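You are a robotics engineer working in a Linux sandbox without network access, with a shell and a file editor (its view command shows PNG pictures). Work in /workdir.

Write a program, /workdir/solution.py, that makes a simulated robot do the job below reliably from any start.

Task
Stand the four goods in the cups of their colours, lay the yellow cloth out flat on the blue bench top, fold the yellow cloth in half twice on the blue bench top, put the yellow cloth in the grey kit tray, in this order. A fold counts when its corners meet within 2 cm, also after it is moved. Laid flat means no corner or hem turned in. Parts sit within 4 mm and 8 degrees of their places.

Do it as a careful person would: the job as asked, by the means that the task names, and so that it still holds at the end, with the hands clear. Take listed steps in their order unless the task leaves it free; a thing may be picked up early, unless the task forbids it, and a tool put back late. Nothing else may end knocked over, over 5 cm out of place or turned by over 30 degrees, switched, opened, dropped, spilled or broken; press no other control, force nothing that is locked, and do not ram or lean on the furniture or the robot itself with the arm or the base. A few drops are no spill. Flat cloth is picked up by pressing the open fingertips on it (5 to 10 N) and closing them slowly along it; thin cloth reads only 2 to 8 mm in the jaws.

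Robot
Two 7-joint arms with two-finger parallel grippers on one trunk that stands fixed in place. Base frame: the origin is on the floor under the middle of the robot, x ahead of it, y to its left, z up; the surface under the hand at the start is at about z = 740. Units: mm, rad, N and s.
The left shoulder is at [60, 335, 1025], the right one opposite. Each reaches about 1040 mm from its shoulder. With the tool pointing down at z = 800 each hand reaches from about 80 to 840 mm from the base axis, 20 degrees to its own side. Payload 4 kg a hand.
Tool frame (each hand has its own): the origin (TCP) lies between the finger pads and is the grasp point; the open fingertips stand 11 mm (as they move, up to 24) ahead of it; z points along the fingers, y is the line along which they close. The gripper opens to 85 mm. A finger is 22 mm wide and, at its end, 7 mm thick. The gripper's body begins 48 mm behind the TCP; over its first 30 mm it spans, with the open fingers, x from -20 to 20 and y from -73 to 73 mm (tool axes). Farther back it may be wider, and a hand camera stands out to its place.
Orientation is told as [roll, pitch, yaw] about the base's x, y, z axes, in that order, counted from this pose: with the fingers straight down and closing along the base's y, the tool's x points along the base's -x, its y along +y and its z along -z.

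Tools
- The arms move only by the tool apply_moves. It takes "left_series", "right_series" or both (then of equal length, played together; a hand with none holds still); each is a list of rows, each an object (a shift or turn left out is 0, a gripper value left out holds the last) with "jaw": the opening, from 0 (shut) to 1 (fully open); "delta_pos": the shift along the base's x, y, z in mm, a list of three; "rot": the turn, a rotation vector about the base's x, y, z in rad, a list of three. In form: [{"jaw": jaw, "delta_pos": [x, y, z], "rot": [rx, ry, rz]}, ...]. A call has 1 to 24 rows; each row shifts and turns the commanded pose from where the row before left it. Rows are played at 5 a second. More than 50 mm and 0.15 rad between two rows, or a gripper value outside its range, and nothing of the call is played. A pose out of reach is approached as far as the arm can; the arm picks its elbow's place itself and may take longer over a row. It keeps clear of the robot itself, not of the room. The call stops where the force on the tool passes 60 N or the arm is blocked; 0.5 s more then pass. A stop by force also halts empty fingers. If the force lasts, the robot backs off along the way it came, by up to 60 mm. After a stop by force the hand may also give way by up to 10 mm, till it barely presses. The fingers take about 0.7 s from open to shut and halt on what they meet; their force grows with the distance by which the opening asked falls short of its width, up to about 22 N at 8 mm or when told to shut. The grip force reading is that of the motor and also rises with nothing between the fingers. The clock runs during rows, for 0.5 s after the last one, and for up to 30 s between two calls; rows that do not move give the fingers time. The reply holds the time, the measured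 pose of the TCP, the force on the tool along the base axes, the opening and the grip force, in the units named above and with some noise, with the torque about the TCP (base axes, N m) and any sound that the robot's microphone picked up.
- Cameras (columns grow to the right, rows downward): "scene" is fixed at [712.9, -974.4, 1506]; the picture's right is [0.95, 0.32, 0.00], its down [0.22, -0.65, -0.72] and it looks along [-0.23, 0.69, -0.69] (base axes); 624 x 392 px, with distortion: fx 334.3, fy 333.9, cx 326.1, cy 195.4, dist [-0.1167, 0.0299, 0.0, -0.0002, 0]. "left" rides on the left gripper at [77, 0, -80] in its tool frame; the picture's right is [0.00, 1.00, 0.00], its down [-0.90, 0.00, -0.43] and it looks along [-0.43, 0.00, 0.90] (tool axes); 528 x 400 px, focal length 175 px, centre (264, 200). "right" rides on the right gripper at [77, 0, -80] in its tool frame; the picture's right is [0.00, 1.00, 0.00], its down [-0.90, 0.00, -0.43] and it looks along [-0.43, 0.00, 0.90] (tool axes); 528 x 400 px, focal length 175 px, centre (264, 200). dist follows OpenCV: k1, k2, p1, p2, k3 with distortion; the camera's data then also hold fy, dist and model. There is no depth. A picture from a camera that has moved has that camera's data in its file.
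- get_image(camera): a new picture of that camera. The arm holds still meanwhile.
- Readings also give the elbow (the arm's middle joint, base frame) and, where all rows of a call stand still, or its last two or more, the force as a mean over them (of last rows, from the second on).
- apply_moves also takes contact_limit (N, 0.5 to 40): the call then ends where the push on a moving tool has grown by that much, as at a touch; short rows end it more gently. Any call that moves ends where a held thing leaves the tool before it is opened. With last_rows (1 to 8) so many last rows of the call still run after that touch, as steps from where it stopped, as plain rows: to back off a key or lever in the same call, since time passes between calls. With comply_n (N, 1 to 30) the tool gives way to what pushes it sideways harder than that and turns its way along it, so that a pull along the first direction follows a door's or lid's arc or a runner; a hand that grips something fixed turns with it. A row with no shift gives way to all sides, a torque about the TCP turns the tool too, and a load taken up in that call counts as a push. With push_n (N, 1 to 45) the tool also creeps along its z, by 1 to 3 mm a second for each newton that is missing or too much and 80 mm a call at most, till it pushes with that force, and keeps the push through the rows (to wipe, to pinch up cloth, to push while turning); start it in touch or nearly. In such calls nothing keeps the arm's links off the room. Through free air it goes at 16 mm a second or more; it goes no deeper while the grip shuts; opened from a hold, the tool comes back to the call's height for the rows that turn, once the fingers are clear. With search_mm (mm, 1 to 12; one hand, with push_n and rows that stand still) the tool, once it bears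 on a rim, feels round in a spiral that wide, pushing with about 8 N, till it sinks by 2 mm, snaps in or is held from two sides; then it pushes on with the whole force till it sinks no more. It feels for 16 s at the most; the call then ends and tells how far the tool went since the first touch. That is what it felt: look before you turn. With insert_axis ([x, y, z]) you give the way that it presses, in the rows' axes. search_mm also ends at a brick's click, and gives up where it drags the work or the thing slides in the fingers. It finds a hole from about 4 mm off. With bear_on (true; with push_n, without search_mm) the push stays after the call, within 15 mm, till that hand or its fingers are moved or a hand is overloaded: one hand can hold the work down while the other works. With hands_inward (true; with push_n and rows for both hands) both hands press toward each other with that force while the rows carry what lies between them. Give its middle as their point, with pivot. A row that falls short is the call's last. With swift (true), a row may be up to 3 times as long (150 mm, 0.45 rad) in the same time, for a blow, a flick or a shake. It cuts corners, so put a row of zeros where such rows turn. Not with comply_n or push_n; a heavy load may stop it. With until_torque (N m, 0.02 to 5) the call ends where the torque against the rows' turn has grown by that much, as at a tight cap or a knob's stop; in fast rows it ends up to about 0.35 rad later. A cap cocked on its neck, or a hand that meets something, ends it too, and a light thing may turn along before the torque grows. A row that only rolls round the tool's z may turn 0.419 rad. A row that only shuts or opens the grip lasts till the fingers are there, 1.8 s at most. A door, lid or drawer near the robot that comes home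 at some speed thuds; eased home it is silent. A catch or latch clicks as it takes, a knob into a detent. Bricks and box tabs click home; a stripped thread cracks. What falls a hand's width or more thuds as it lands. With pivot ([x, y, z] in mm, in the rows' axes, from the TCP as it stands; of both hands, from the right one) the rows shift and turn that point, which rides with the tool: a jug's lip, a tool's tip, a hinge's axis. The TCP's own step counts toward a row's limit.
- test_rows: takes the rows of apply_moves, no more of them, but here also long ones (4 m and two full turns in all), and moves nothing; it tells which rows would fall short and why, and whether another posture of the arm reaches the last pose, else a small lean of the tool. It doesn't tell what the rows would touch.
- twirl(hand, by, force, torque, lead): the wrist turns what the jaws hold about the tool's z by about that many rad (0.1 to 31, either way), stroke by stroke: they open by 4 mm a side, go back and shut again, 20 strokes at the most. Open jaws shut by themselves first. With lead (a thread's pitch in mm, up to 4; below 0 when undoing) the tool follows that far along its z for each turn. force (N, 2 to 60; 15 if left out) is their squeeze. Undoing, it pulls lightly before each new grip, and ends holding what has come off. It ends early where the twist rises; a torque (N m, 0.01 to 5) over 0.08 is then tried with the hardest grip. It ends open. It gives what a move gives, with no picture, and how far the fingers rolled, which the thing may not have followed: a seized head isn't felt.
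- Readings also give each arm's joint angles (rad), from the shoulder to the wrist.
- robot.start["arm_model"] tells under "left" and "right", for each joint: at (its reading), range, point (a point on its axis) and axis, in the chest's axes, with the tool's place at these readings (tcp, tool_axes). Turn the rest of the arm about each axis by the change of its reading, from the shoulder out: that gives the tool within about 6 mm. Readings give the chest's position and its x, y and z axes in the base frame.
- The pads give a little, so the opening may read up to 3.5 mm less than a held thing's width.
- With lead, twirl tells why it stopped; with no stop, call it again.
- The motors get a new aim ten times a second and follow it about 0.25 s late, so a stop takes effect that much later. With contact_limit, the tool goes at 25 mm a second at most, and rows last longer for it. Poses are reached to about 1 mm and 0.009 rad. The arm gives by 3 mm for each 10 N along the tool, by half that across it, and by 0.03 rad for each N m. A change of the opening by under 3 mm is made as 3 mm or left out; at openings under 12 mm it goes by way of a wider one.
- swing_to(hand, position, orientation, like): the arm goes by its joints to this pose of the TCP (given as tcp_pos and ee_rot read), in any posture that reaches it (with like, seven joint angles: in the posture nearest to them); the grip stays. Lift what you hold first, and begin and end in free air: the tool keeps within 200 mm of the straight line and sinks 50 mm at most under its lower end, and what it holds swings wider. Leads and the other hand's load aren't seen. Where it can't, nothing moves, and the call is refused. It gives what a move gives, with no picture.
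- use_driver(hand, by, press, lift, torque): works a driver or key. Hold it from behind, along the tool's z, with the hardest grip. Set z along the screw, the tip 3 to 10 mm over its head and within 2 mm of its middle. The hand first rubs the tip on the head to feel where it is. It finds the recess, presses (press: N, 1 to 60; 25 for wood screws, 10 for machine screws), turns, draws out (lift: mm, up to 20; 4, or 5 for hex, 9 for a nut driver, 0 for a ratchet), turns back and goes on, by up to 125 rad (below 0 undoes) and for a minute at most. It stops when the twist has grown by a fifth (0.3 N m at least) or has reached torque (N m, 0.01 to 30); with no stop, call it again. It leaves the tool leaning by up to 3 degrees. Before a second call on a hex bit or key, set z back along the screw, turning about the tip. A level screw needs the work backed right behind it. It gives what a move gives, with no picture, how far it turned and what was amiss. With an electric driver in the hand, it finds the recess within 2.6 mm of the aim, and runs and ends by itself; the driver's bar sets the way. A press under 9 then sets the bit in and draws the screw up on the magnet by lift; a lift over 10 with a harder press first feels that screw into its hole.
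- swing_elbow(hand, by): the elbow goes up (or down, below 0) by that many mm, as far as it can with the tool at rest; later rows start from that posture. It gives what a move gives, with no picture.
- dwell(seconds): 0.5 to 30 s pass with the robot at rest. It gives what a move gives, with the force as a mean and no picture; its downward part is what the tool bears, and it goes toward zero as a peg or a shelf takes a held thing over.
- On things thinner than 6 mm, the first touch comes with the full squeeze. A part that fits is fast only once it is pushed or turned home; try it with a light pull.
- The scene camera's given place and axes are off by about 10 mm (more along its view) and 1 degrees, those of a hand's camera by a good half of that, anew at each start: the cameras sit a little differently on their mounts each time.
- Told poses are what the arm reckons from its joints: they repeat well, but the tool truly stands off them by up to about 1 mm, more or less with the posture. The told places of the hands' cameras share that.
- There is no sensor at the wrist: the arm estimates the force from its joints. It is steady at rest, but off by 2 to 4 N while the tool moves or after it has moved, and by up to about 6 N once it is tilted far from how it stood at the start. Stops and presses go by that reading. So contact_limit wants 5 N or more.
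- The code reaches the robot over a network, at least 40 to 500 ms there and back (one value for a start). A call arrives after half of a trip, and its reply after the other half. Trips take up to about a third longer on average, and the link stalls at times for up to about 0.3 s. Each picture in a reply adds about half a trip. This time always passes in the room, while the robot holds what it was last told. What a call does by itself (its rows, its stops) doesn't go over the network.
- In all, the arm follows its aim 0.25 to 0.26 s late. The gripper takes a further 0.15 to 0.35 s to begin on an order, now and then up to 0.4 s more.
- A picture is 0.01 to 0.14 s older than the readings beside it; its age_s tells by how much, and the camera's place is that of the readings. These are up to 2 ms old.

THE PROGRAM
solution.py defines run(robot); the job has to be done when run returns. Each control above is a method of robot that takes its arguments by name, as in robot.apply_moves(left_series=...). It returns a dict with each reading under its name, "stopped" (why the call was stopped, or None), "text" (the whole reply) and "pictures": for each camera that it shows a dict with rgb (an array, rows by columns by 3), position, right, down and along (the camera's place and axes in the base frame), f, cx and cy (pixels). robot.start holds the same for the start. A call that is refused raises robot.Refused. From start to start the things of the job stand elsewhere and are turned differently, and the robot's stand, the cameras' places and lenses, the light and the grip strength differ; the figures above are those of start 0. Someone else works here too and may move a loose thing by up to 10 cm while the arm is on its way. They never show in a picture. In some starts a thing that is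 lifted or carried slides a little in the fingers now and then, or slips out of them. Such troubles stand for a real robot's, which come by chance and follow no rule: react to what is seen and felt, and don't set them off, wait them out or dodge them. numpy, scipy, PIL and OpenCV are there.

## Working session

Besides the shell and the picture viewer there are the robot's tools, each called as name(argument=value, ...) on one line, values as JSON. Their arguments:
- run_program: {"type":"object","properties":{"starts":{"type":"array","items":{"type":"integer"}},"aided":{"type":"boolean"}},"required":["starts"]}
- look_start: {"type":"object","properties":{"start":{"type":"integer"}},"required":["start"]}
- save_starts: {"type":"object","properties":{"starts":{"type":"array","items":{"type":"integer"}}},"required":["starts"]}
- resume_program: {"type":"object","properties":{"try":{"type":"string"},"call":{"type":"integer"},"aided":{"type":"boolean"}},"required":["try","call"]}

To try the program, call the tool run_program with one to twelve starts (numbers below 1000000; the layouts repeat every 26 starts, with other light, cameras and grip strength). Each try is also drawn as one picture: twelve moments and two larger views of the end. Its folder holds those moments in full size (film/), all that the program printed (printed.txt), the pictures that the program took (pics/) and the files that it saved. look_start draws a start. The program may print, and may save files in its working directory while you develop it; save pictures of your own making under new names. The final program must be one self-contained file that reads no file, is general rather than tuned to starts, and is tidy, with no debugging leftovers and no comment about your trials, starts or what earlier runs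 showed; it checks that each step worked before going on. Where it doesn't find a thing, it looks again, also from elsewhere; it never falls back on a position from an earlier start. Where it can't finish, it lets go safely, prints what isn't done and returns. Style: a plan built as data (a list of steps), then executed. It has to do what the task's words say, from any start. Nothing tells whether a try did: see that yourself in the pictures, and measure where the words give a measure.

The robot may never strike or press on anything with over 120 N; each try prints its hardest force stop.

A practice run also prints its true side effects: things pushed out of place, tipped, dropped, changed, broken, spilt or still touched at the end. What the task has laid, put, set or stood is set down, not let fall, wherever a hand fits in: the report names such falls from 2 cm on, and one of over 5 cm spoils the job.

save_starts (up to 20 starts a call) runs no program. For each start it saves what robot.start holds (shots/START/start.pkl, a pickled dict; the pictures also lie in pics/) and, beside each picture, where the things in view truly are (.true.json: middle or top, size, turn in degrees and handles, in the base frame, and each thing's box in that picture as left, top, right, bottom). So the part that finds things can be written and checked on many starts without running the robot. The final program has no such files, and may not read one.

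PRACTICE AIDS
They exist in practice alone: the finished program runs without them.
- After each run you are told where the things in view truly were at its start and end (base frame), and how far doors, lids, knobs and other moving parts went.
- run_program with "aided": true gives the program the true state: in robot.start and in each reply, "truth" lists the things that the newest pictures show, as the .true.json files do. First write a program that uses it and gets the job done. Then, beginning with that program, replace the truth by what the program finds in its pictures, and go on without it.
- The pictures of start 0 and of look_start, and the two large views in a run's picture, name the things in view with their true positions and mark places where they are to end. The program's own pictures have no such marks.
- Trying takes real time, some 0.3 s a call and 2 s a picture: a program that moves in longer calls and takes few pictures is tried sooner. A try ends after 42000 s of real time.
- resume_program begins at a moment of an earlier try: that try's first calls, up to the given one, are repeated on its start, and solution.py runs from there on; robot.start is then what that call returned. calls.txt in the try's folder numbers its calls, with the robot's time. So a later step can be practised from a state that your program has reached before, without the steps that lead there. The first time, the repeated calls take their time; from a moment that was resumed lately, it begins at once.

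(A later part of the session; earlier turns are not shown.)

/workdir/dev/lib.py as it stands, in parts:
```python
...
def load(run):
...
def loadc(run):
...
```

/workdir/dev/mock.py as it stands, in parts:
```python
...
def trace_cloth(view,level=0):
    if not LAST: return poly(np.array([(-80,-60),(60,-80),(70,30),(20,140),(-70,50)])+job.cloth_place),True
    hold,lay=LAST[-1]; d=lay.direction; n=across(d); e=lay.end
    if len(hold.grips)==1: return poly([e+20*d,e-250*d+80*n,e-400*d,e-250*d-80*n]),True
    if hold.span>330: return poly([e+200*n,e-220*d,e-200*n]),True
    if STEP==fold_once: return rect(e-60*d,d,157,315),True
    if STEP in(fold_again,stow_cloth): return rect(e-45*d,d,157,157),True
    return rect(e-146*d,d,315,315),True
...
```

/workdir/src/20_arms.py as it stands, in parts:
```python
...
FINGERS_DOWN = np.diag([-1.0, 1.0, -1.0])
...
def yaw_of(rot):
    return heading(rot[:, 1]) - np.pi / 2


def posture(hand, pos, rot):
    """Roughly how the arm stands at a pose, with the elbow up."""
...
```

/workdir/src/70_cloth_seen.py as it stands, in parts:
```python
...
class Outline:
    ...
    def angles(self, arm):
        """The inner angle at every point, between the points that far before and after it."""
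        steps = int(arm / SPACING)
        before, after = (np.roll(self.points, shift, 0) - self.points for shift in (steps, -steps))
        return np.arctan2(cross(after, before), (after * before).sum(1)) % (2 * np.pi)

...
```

View /workdir/view/a.png

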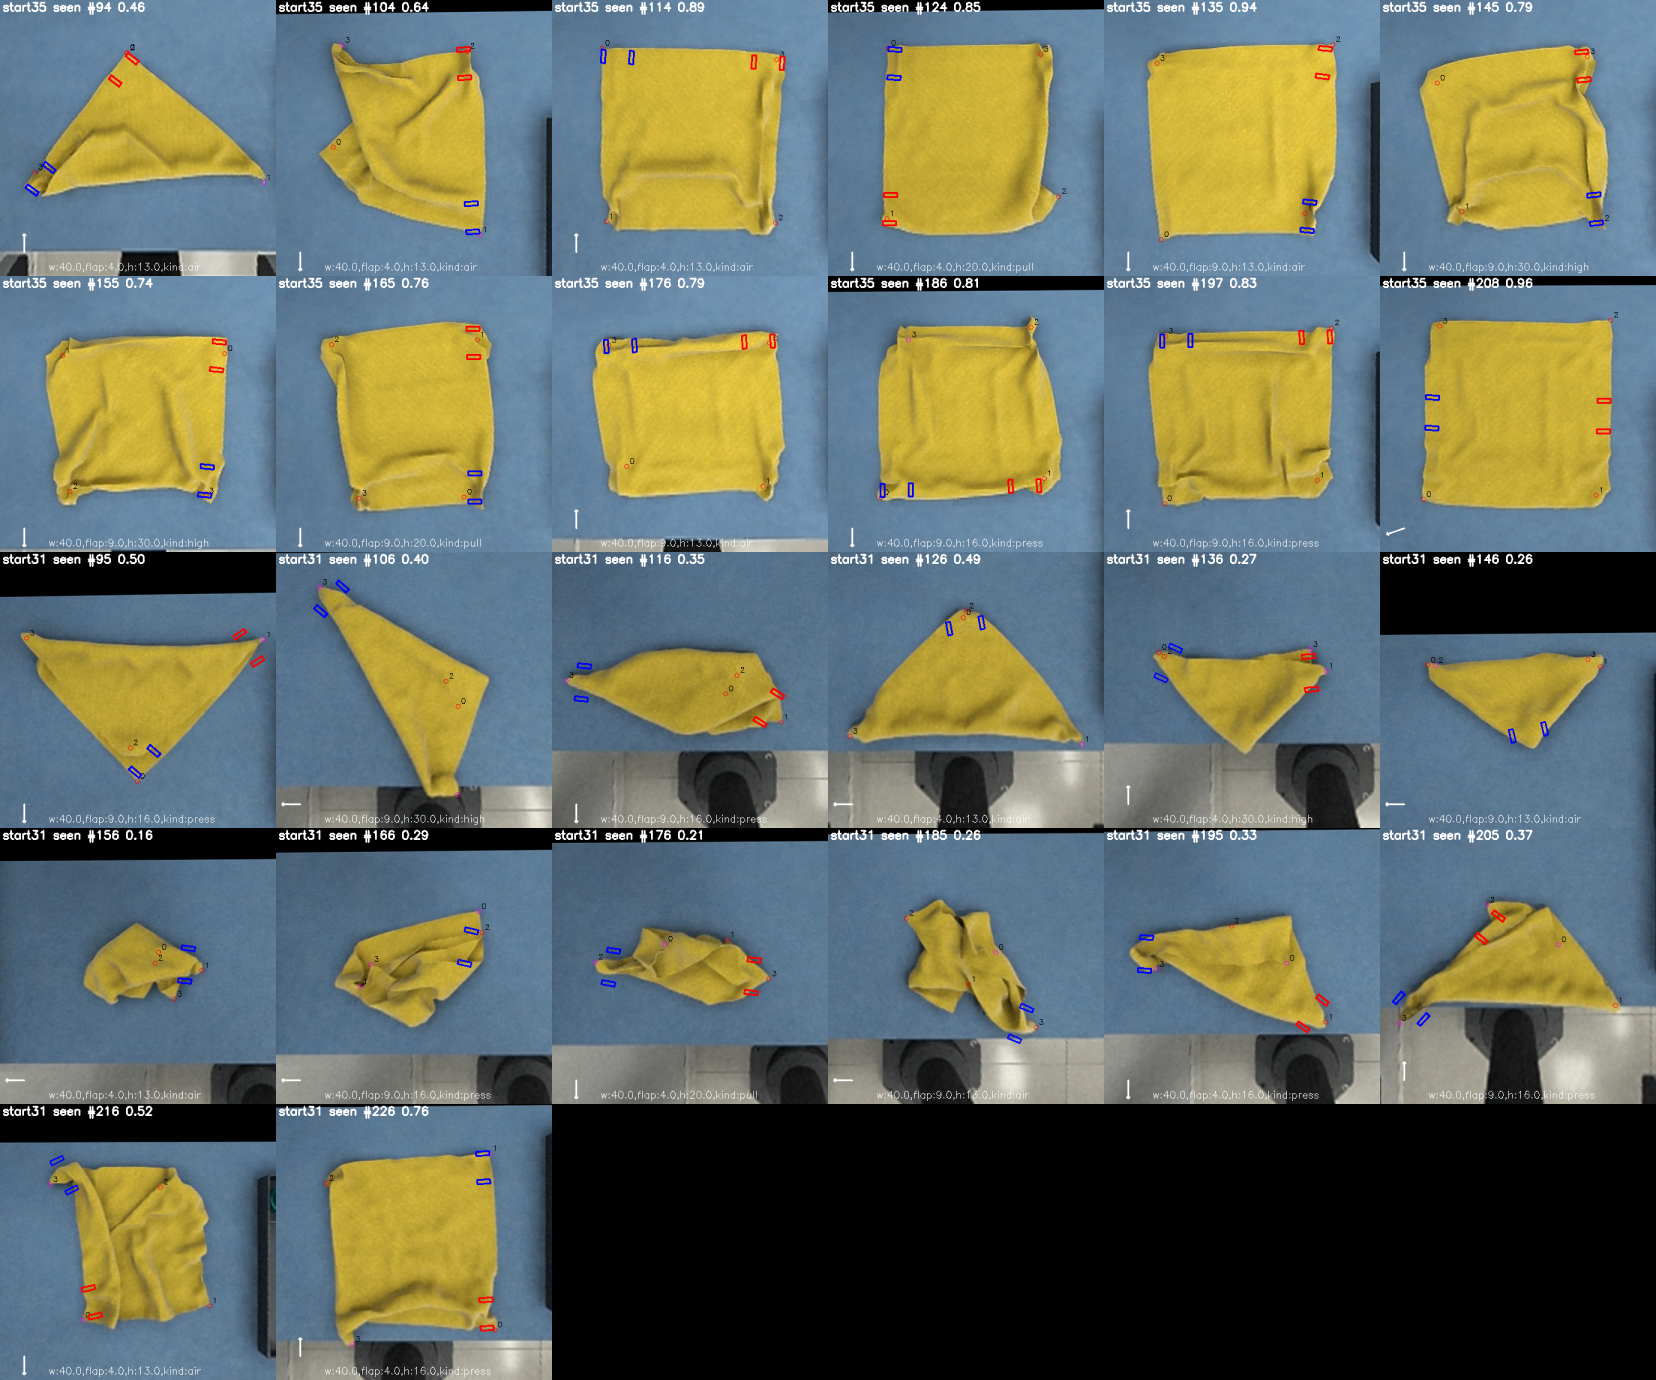

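```bash
cd /workdir && grep -E "^## (seen|hanging|The|Stop)|pairs|comfort" runs/019_start31/dbg.txt | sed -E 's/np.float64//g; s/array//g; s/\[\[.*\]\] //; s/ +/ /g' | cut -c1-150 | sed -n 5,40p; python3 dev/seq.py 7 0.5 019_start33:0:14 019_start39:0:14 019_start28:0:7 019_start37:0:7
```

```text
 pairs [((5.2), ([443., 217.]), ([554., -76.]))]
 comfort 11.66
## hanging call 90 [307, 290, 238, 289, 53, 384] open 0.19 top 1056.00
## seen call 95 [311, 280, 253, 302, 57, 390] open 0.49 top 779.00
 pairs [((1.8), ([549., 2.]), ([ 782., -204.])), ((2.6), ([790., 196.]), ([549., 2.]))]
 comfort 12.41
## The cloth needs another try: the fingers missed the cloth.
## seen call 106 [142, 184, 259, 301, 47, 405] open 0.40 top 768.00
 pairs [((1.5), ([596., -59.]), ([747., 221.])), ((5.2), ([403., -9.]), ([596., -59.])), ((7.8), ([400., 38.]), ([596., -59.]))]
## hanging call 111 [146, 172, 287, 274, 56, 409] open 0.15 top 1207.00
## seen call 116 [103, 107, 279, 261, 36, 359] open 0.34 top 773.00
 pairs [((7.2), ([578., 1.]), ([534., 316.]))]
 comfort 50.31
## hanging call 121 [282, 286, 298, 284, 16, 347] open 0.27 top 1068.00
## seen call 126 [280, 285, 287, 275, 12, 381] open 0.48 top 770.00
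 pairs []
## hanging call 131 [282, 268, 272, 284, 16, 54] open 0.08 top 1210.00
## seen call 136 [282, 269, 242, 254, 15, 44] open 0.27 top 778.00
 pairs [((4.2), ([537., 48.]), ([562., 334.])), ((5.6), ([573., 76.]), ([562., 334.])), ((10.1), ([402., 180.]), ([573., 76.]))]
 comfort 23.51
## hanging call 141 [278, 267, 248, 259, 14, 33] open 0.21 top 1094.00
## seen call 146 [287, 272, 251, 265, 17, 25] open 0.27 top 775.00
 pairs [((5.4), ([775., 140.]), ([636., -37.])), ((11.4), ([ 788., -150.]), ([775., 140.]))]
 comfort -27.56
## hanging call 151 [94, 77, 61, 79, 27, 42] open 0.08 top 1205.00
## seen call 156 [79, 80, 68, 83, 19, 66] open 0.15 top 790.00
 pairs [((8.8), ([549., 343.]), ([577., 147.]))]
## hanging call 161 [237, 234, 210, 207, 33, 48] open 0.09 top 1209.00
## seen call 166 [211, 200, 187, 194, 35, 45] open 0.29 top 791.00
 pairs [((6.1), ([655., 130.]), ([534., 368.]))]
## hanging call 171 [244, 261, 240, 228, 39, 122] open 0.09 top 1199.00
## seen call 176 [93, 190, 258, 171, 99, 95] open 0.20 top 795.00
 pairs [((6.1), ([554., 388.]), ([530., 101.])), ((6.2), ([530., 101.]), ([612., 308.])), ((7.2), ([530., 101.]), ([554., 388.]))]
 comfort 57.59
## The cloth needs another try: the fingers missed the cloth.
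## seen call 185 [69, 153, 284, 152, 151, 133] open 0.26 top 778.00
```

View /workdir/view/a.png

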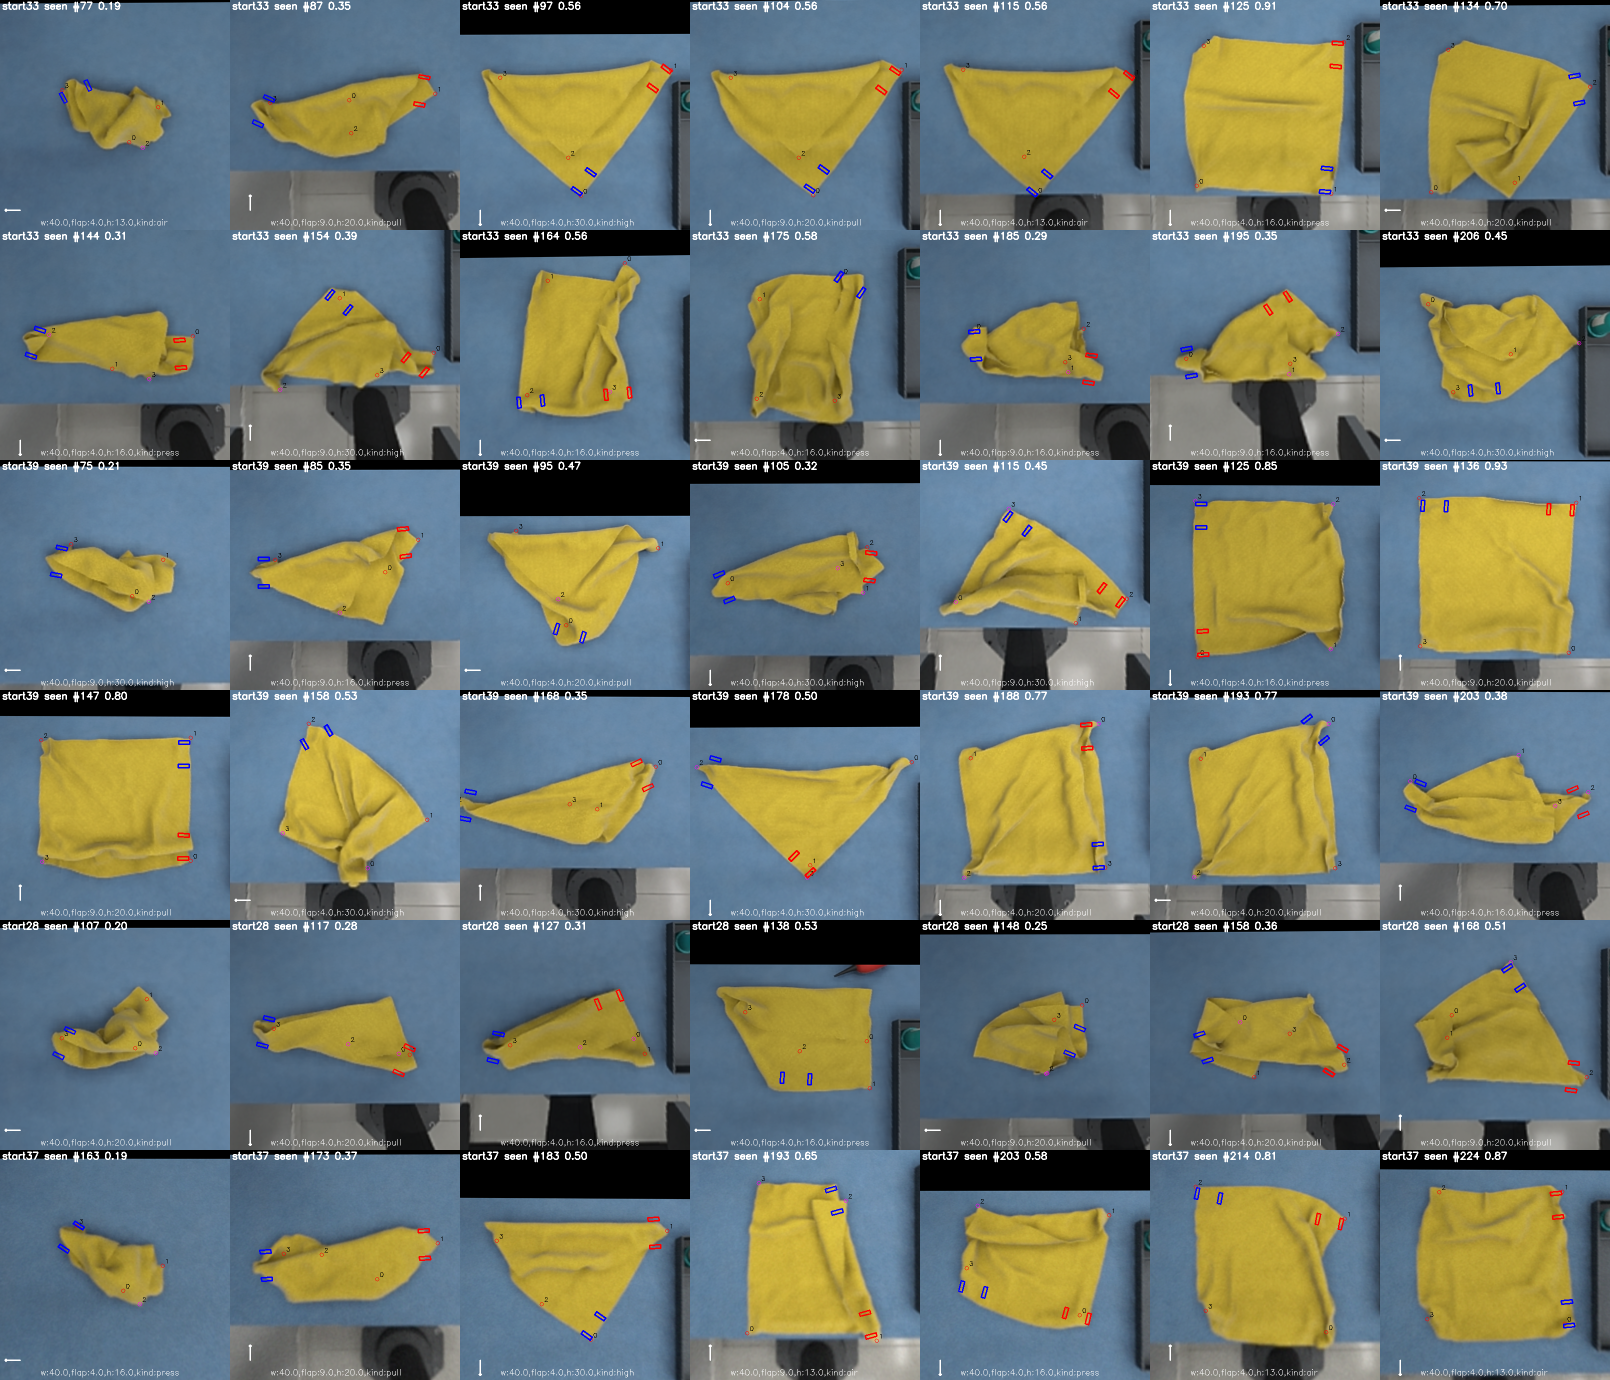

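```bash
cd /workdir && for s in 27 28 31 32 33 35 37 39; do grep -B7 -E "^## The cloth needs" runs/019_start$s/dbg.txt | grep -E "hold|pinched|needs|stopped" | sed -E 's/np.float64//g; s/([0-9]\.[0-9])[0-9]+/\1/g; s/span.*//' | cut -c1-190 | sed "s/^/$s /"; done; grep -h -B1 "pinched" runs/019_start33/dbg.txt | sed -n 7,15p | cut -c1-200
```

```text
28 ## hold 189 {'left': [436.0, 72.0, 3.2, 40.0], 'right': [471.0, -166.0, 3.2, 40.0]} 
28     pinched [2.3, 34.5] [(741.2), (745.4)] [1.4e-08, 1.4e-08]
28 ## The cloth needs another try: the fingers missed the cloth.
28 ## hold 208 {'left': [461.2, 345.7, -1.9, 48.0], 'right': [495.1, -32.2, 4.7, 48.0]} 
28 211 t537.9 mv7 {'push_n': 7.0} l[462, 346, 764] w24.1 F[-1, 2, -1] e313 r[495, -31, 766] w22.9 F[0, -2, 1] e-250 stopped in row 3 (left hand): the held thing left the tool; the commanded pos
28 ## The cloth needs another try: stopped in row 3 (left hand): the held thing left the tool; the commanded pose is now the measured one.
31 ## hold 95 {'left': [577.7, -8.6, 3.9, 40.0], 'right': [767.2, -182.1, 5.3, 48.0]} 
31     pinched [0.0, 2.0] [(742.3), (741.4)] [0.0, 0.1]
31 ## The cloth needs another try: the fingers missed the cloth.
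31 ## hold 176 {'left': [547.6, 363.1, -1.7, 48.0], 'right': [532.2, 126.8, 4.6, 48.0]} 
31     pinched [0.0, 2.9] [(739.9), (741.7)] [0.0, 0.0]
31 ## The cloth needs another try: the fingers missed the cloth.
33 ## hold 97 {'left': [560.4, 89.8, 4.0, 40.0], 'right': [766.6, -61.9, 4.0, 40.0]} 
33     pinched [0.3, 0.0] [(740.9), (757.0)] [0.0, 0.1]
33 ## The cloth needs another try: the fingers missed the cloth.
33 ## hold 104 {'left': [564.5, 84.8, 4.0, 40.0], 'right': [762.0, -58.4, 4.0, 40.0]} 
33     pinched [3.5, 0.0] [(741.1), (755.2)] [1.4e-08, 0.1]
33 ## The cloth needs another try: the fingers missed the cloth.
33 ## hold 125 {'left': [448.6, -29.2, 4.6, 40.0], 'right': [698.9, -50.8, 4.6, 40.0]} 
33     pinched [3.1, 0.0] [(741.1), (740.1)] [0.0, 0.0]
33 ## The cloth needs another try: the fingers missed the cloth.
33     pinched [3.8, 2.1] [(743.3), (740.3)] [0.0, 0.0]
33 ## The cloth needs another try: the cloth slipped out of the fingers.
37 ## hold 224 {'left': [536.3, -141.3, 4.8, 40.0], 'right': [753.5, -119.3, 4.8, 40.0]} 
37     pinched [4.7, 1.9] [(741.1), (744.0)] [0.0, 0.3]
37 ## The cloth needs another try: left hand out of reach, approached as far as the arm can.
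39 ## hold 147 {'left': [700.9, -133.8, 1.5, 40.0], 'right': [515.2, -132.6, 1.5, 40.0]} 
39     pinched [0.0, 4.4] [(745.2), (741.8)] [0.5, 1.4e-08]
39 ## The cloth needs another try: the fingers missed the cloth.
39 ## hold 188 {'left': [422.4, -128.6, 4.7, 40.0], 'right': [661.5, -105.7, 4.7, 40.0]} 
39 ## The cloth needs another try: left hand out of reach, approached as far as the arm can.
100 t238.2 mv7 {'push_n': 7.0} l[577, 78, 765] w0.3 F[-3, 2, 8] e209 r[748, -55, 781] w0.0 F[0, -1, 8] e-229 
    pinched [0.3, 0.0] [np.float64(740.9497839492025), np.float64(757.055229787354)] [0.0, 0.19999999999999946]
--
107 t260.5 mv7 {'push_n': 7.0} l[582, 72, 766] w3.5 F[-4, 2, 8] e200 r[745, -51, 779] w0.0 F[-1, -1, 8] e-216 
    pinched [3.5, 0.0] [np.float64(741.1226566875621), np.float64(755.2367665673704)] [1.4901161193847656e-08, 0.15999999999999942]
--
118 t289.9 mv7 {'push_n': 7.0} l[455, 90, 765] w2.8 F[-4, 2, 8] e206 r[621, -46, 765] w2.1 F[1, 1, 7] e-197 
    pinched [2.8, 2.1] [np.float64(741.0469568469897), np.float64(740.4733543736617)] [0.0, 0.0]
--
```

```bash
cd /workdir && grep -B4 "left hand out of reach, app" runs/019_start37/dbg.txt runs/019_start39/dbg.txt -h | cut -c1-260; python3 - <<'E'
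import sys; sys.path.insert(0,'/workdir/dev'); from lib import *
L,cams,V,b,t=loadc('019_start31'); v=[v for v in V if v.i==126][0]; o,w=trace_cloth(v); print(w,o.points[o.corners],o.angles(24.)[o.corners], b)
for run,i in (('019_start37',228),('019_start39',190)):
    L,cams,V=load(run)
    for j in (i-1,i,i+1):
        r=L[j][1]
        if 'left_tcp_pos' in r:
            rot=Rotation.from_euler('xyz',r['left_ee_rot']).as_matrix()@FINGERS_DOWN
            print(run,j,r['left_joint angles'],r['left_tcp_pos'],round(yaw_of(rot),2),np.round(posture('left',np.array(r['left_tcp_pos']),rot)[2:],2))
E
```

```text
225 t421.1 mv16  l[536, -141, 808] w40.3 F[-1, 0, 0] e22 r[754, -130, 805] w40.0 F[0, 0, 0] e-327 
226 t422.2 mv2  l[537, -142, 768] w40.3 F[0, 1, 0] e16 r[755, -126, 771] w40.0 F[-1, -2, 1] e-291 
227 t424.2 mv7 {'push_n': 7.0} l[558, -140, 766] w4.7 F[0, 2, 7] e21 r[735, -126, 767] w1.9 F[-2, 0, 6] e-298 
    pinched [4.7, 1.9] [np.float64(741.1869944005798), np.float64(744.0534228288655)] [0.0, 0.3199999999999994]
228 t429.2 mv20  l[556, -138, 783] w2.5 F[1, 1, 0] e24 r[733, -123, 794] w1.9 F[1, 0, 1] e-333  left hand out of reach, approached as far as the arm can: row 2 (row 2: the arm would meet the other arm; short by 9.0 mm and 0.0 rad)
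## The cloth needs another try: left hand out of reach, approached as far as the arm can.
--
## var {'w': 40.0, 'flap': 4.0, 'h': 20.0, 'kind': 'pull'}
    pairs [(np.float64(3.9), array([ 399., -141.]), array([ 688., -126.])), (np.float64(3.9), array([ 688., -126.]), array([632., 143.])), (np.float64(8.6), array([632., 143.]), array([380., 139.]))]
    comfort 42.39
## hold 188 {'left': [422.4, -128.6, 4.76, 40.0], 'right': [661.5, -105.7, 4.76, 40.0]} span 200.28 lay [394.87   0.  ] [-1.  0.] 400
189 t429.9 mv16  l[380, -127, 920] w40.0 F[1, 0, 0] e98 r[711, -100, 913] w40.8 F[-1, 0, -2] e-229  left hand out of reach, approached as far as the arm can: row 13 (row 13: the arm would meet the other arm; short by 12.0 mm and 0.07 rad)
## The cloth needs another try: left hand out of reach, approached as far as the arm can.
True [[ 446.91  189.5 ]
 [ 434.88 -197.58]] [1.34 1.12] Bench(near=np.float64(415.95982290689415), far=np.float64(994.2946913564871), right=np.float64(-605.5455058747418), left=np.float64(495.24659141205245))
019_start37 227 [0.918, 1.204, 0.527, 0.766, -0.52, 1.26, -2.213] [557.6, -140.5, 765.6] -1.47 [688.04   1.22  -2.43]
019_start37 228 [0.918, 1.18, 0.531, 0.761, -0.51, 1.293, -2.218] [555.8, -138.3, 783.3] -1.47 [688.72   1.25  -2.43]
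019_start37 229 [1.347, 0.719, 0.585, 1.946, -0.49, 0.531, -2.155] [351.8, -9.5, 783.3] -1.47 [431.88   0.5   -2.88]
019_start39 189 [1.059, 0.691, 0.192, 1.276, -0.134, 1.19, -2.403] [379.7, -127.4, 920.1] -1.6 [599.09   1.19  -2.5 ]
019_start39 190 [0.152, -0.052, 0.333, 1.995, 0.014, 1.203, 0.173] [329.0, 381.2, 1020.7] -3.14 [410.63   1.2    0.17]
019_start39 191 [0.154, -0.052, 0.332, 1.993, 0.016, 1.203, 0.169] [329.3, 380.8, 1020.9] -3.14 [410.46   1.2    0.17]
```

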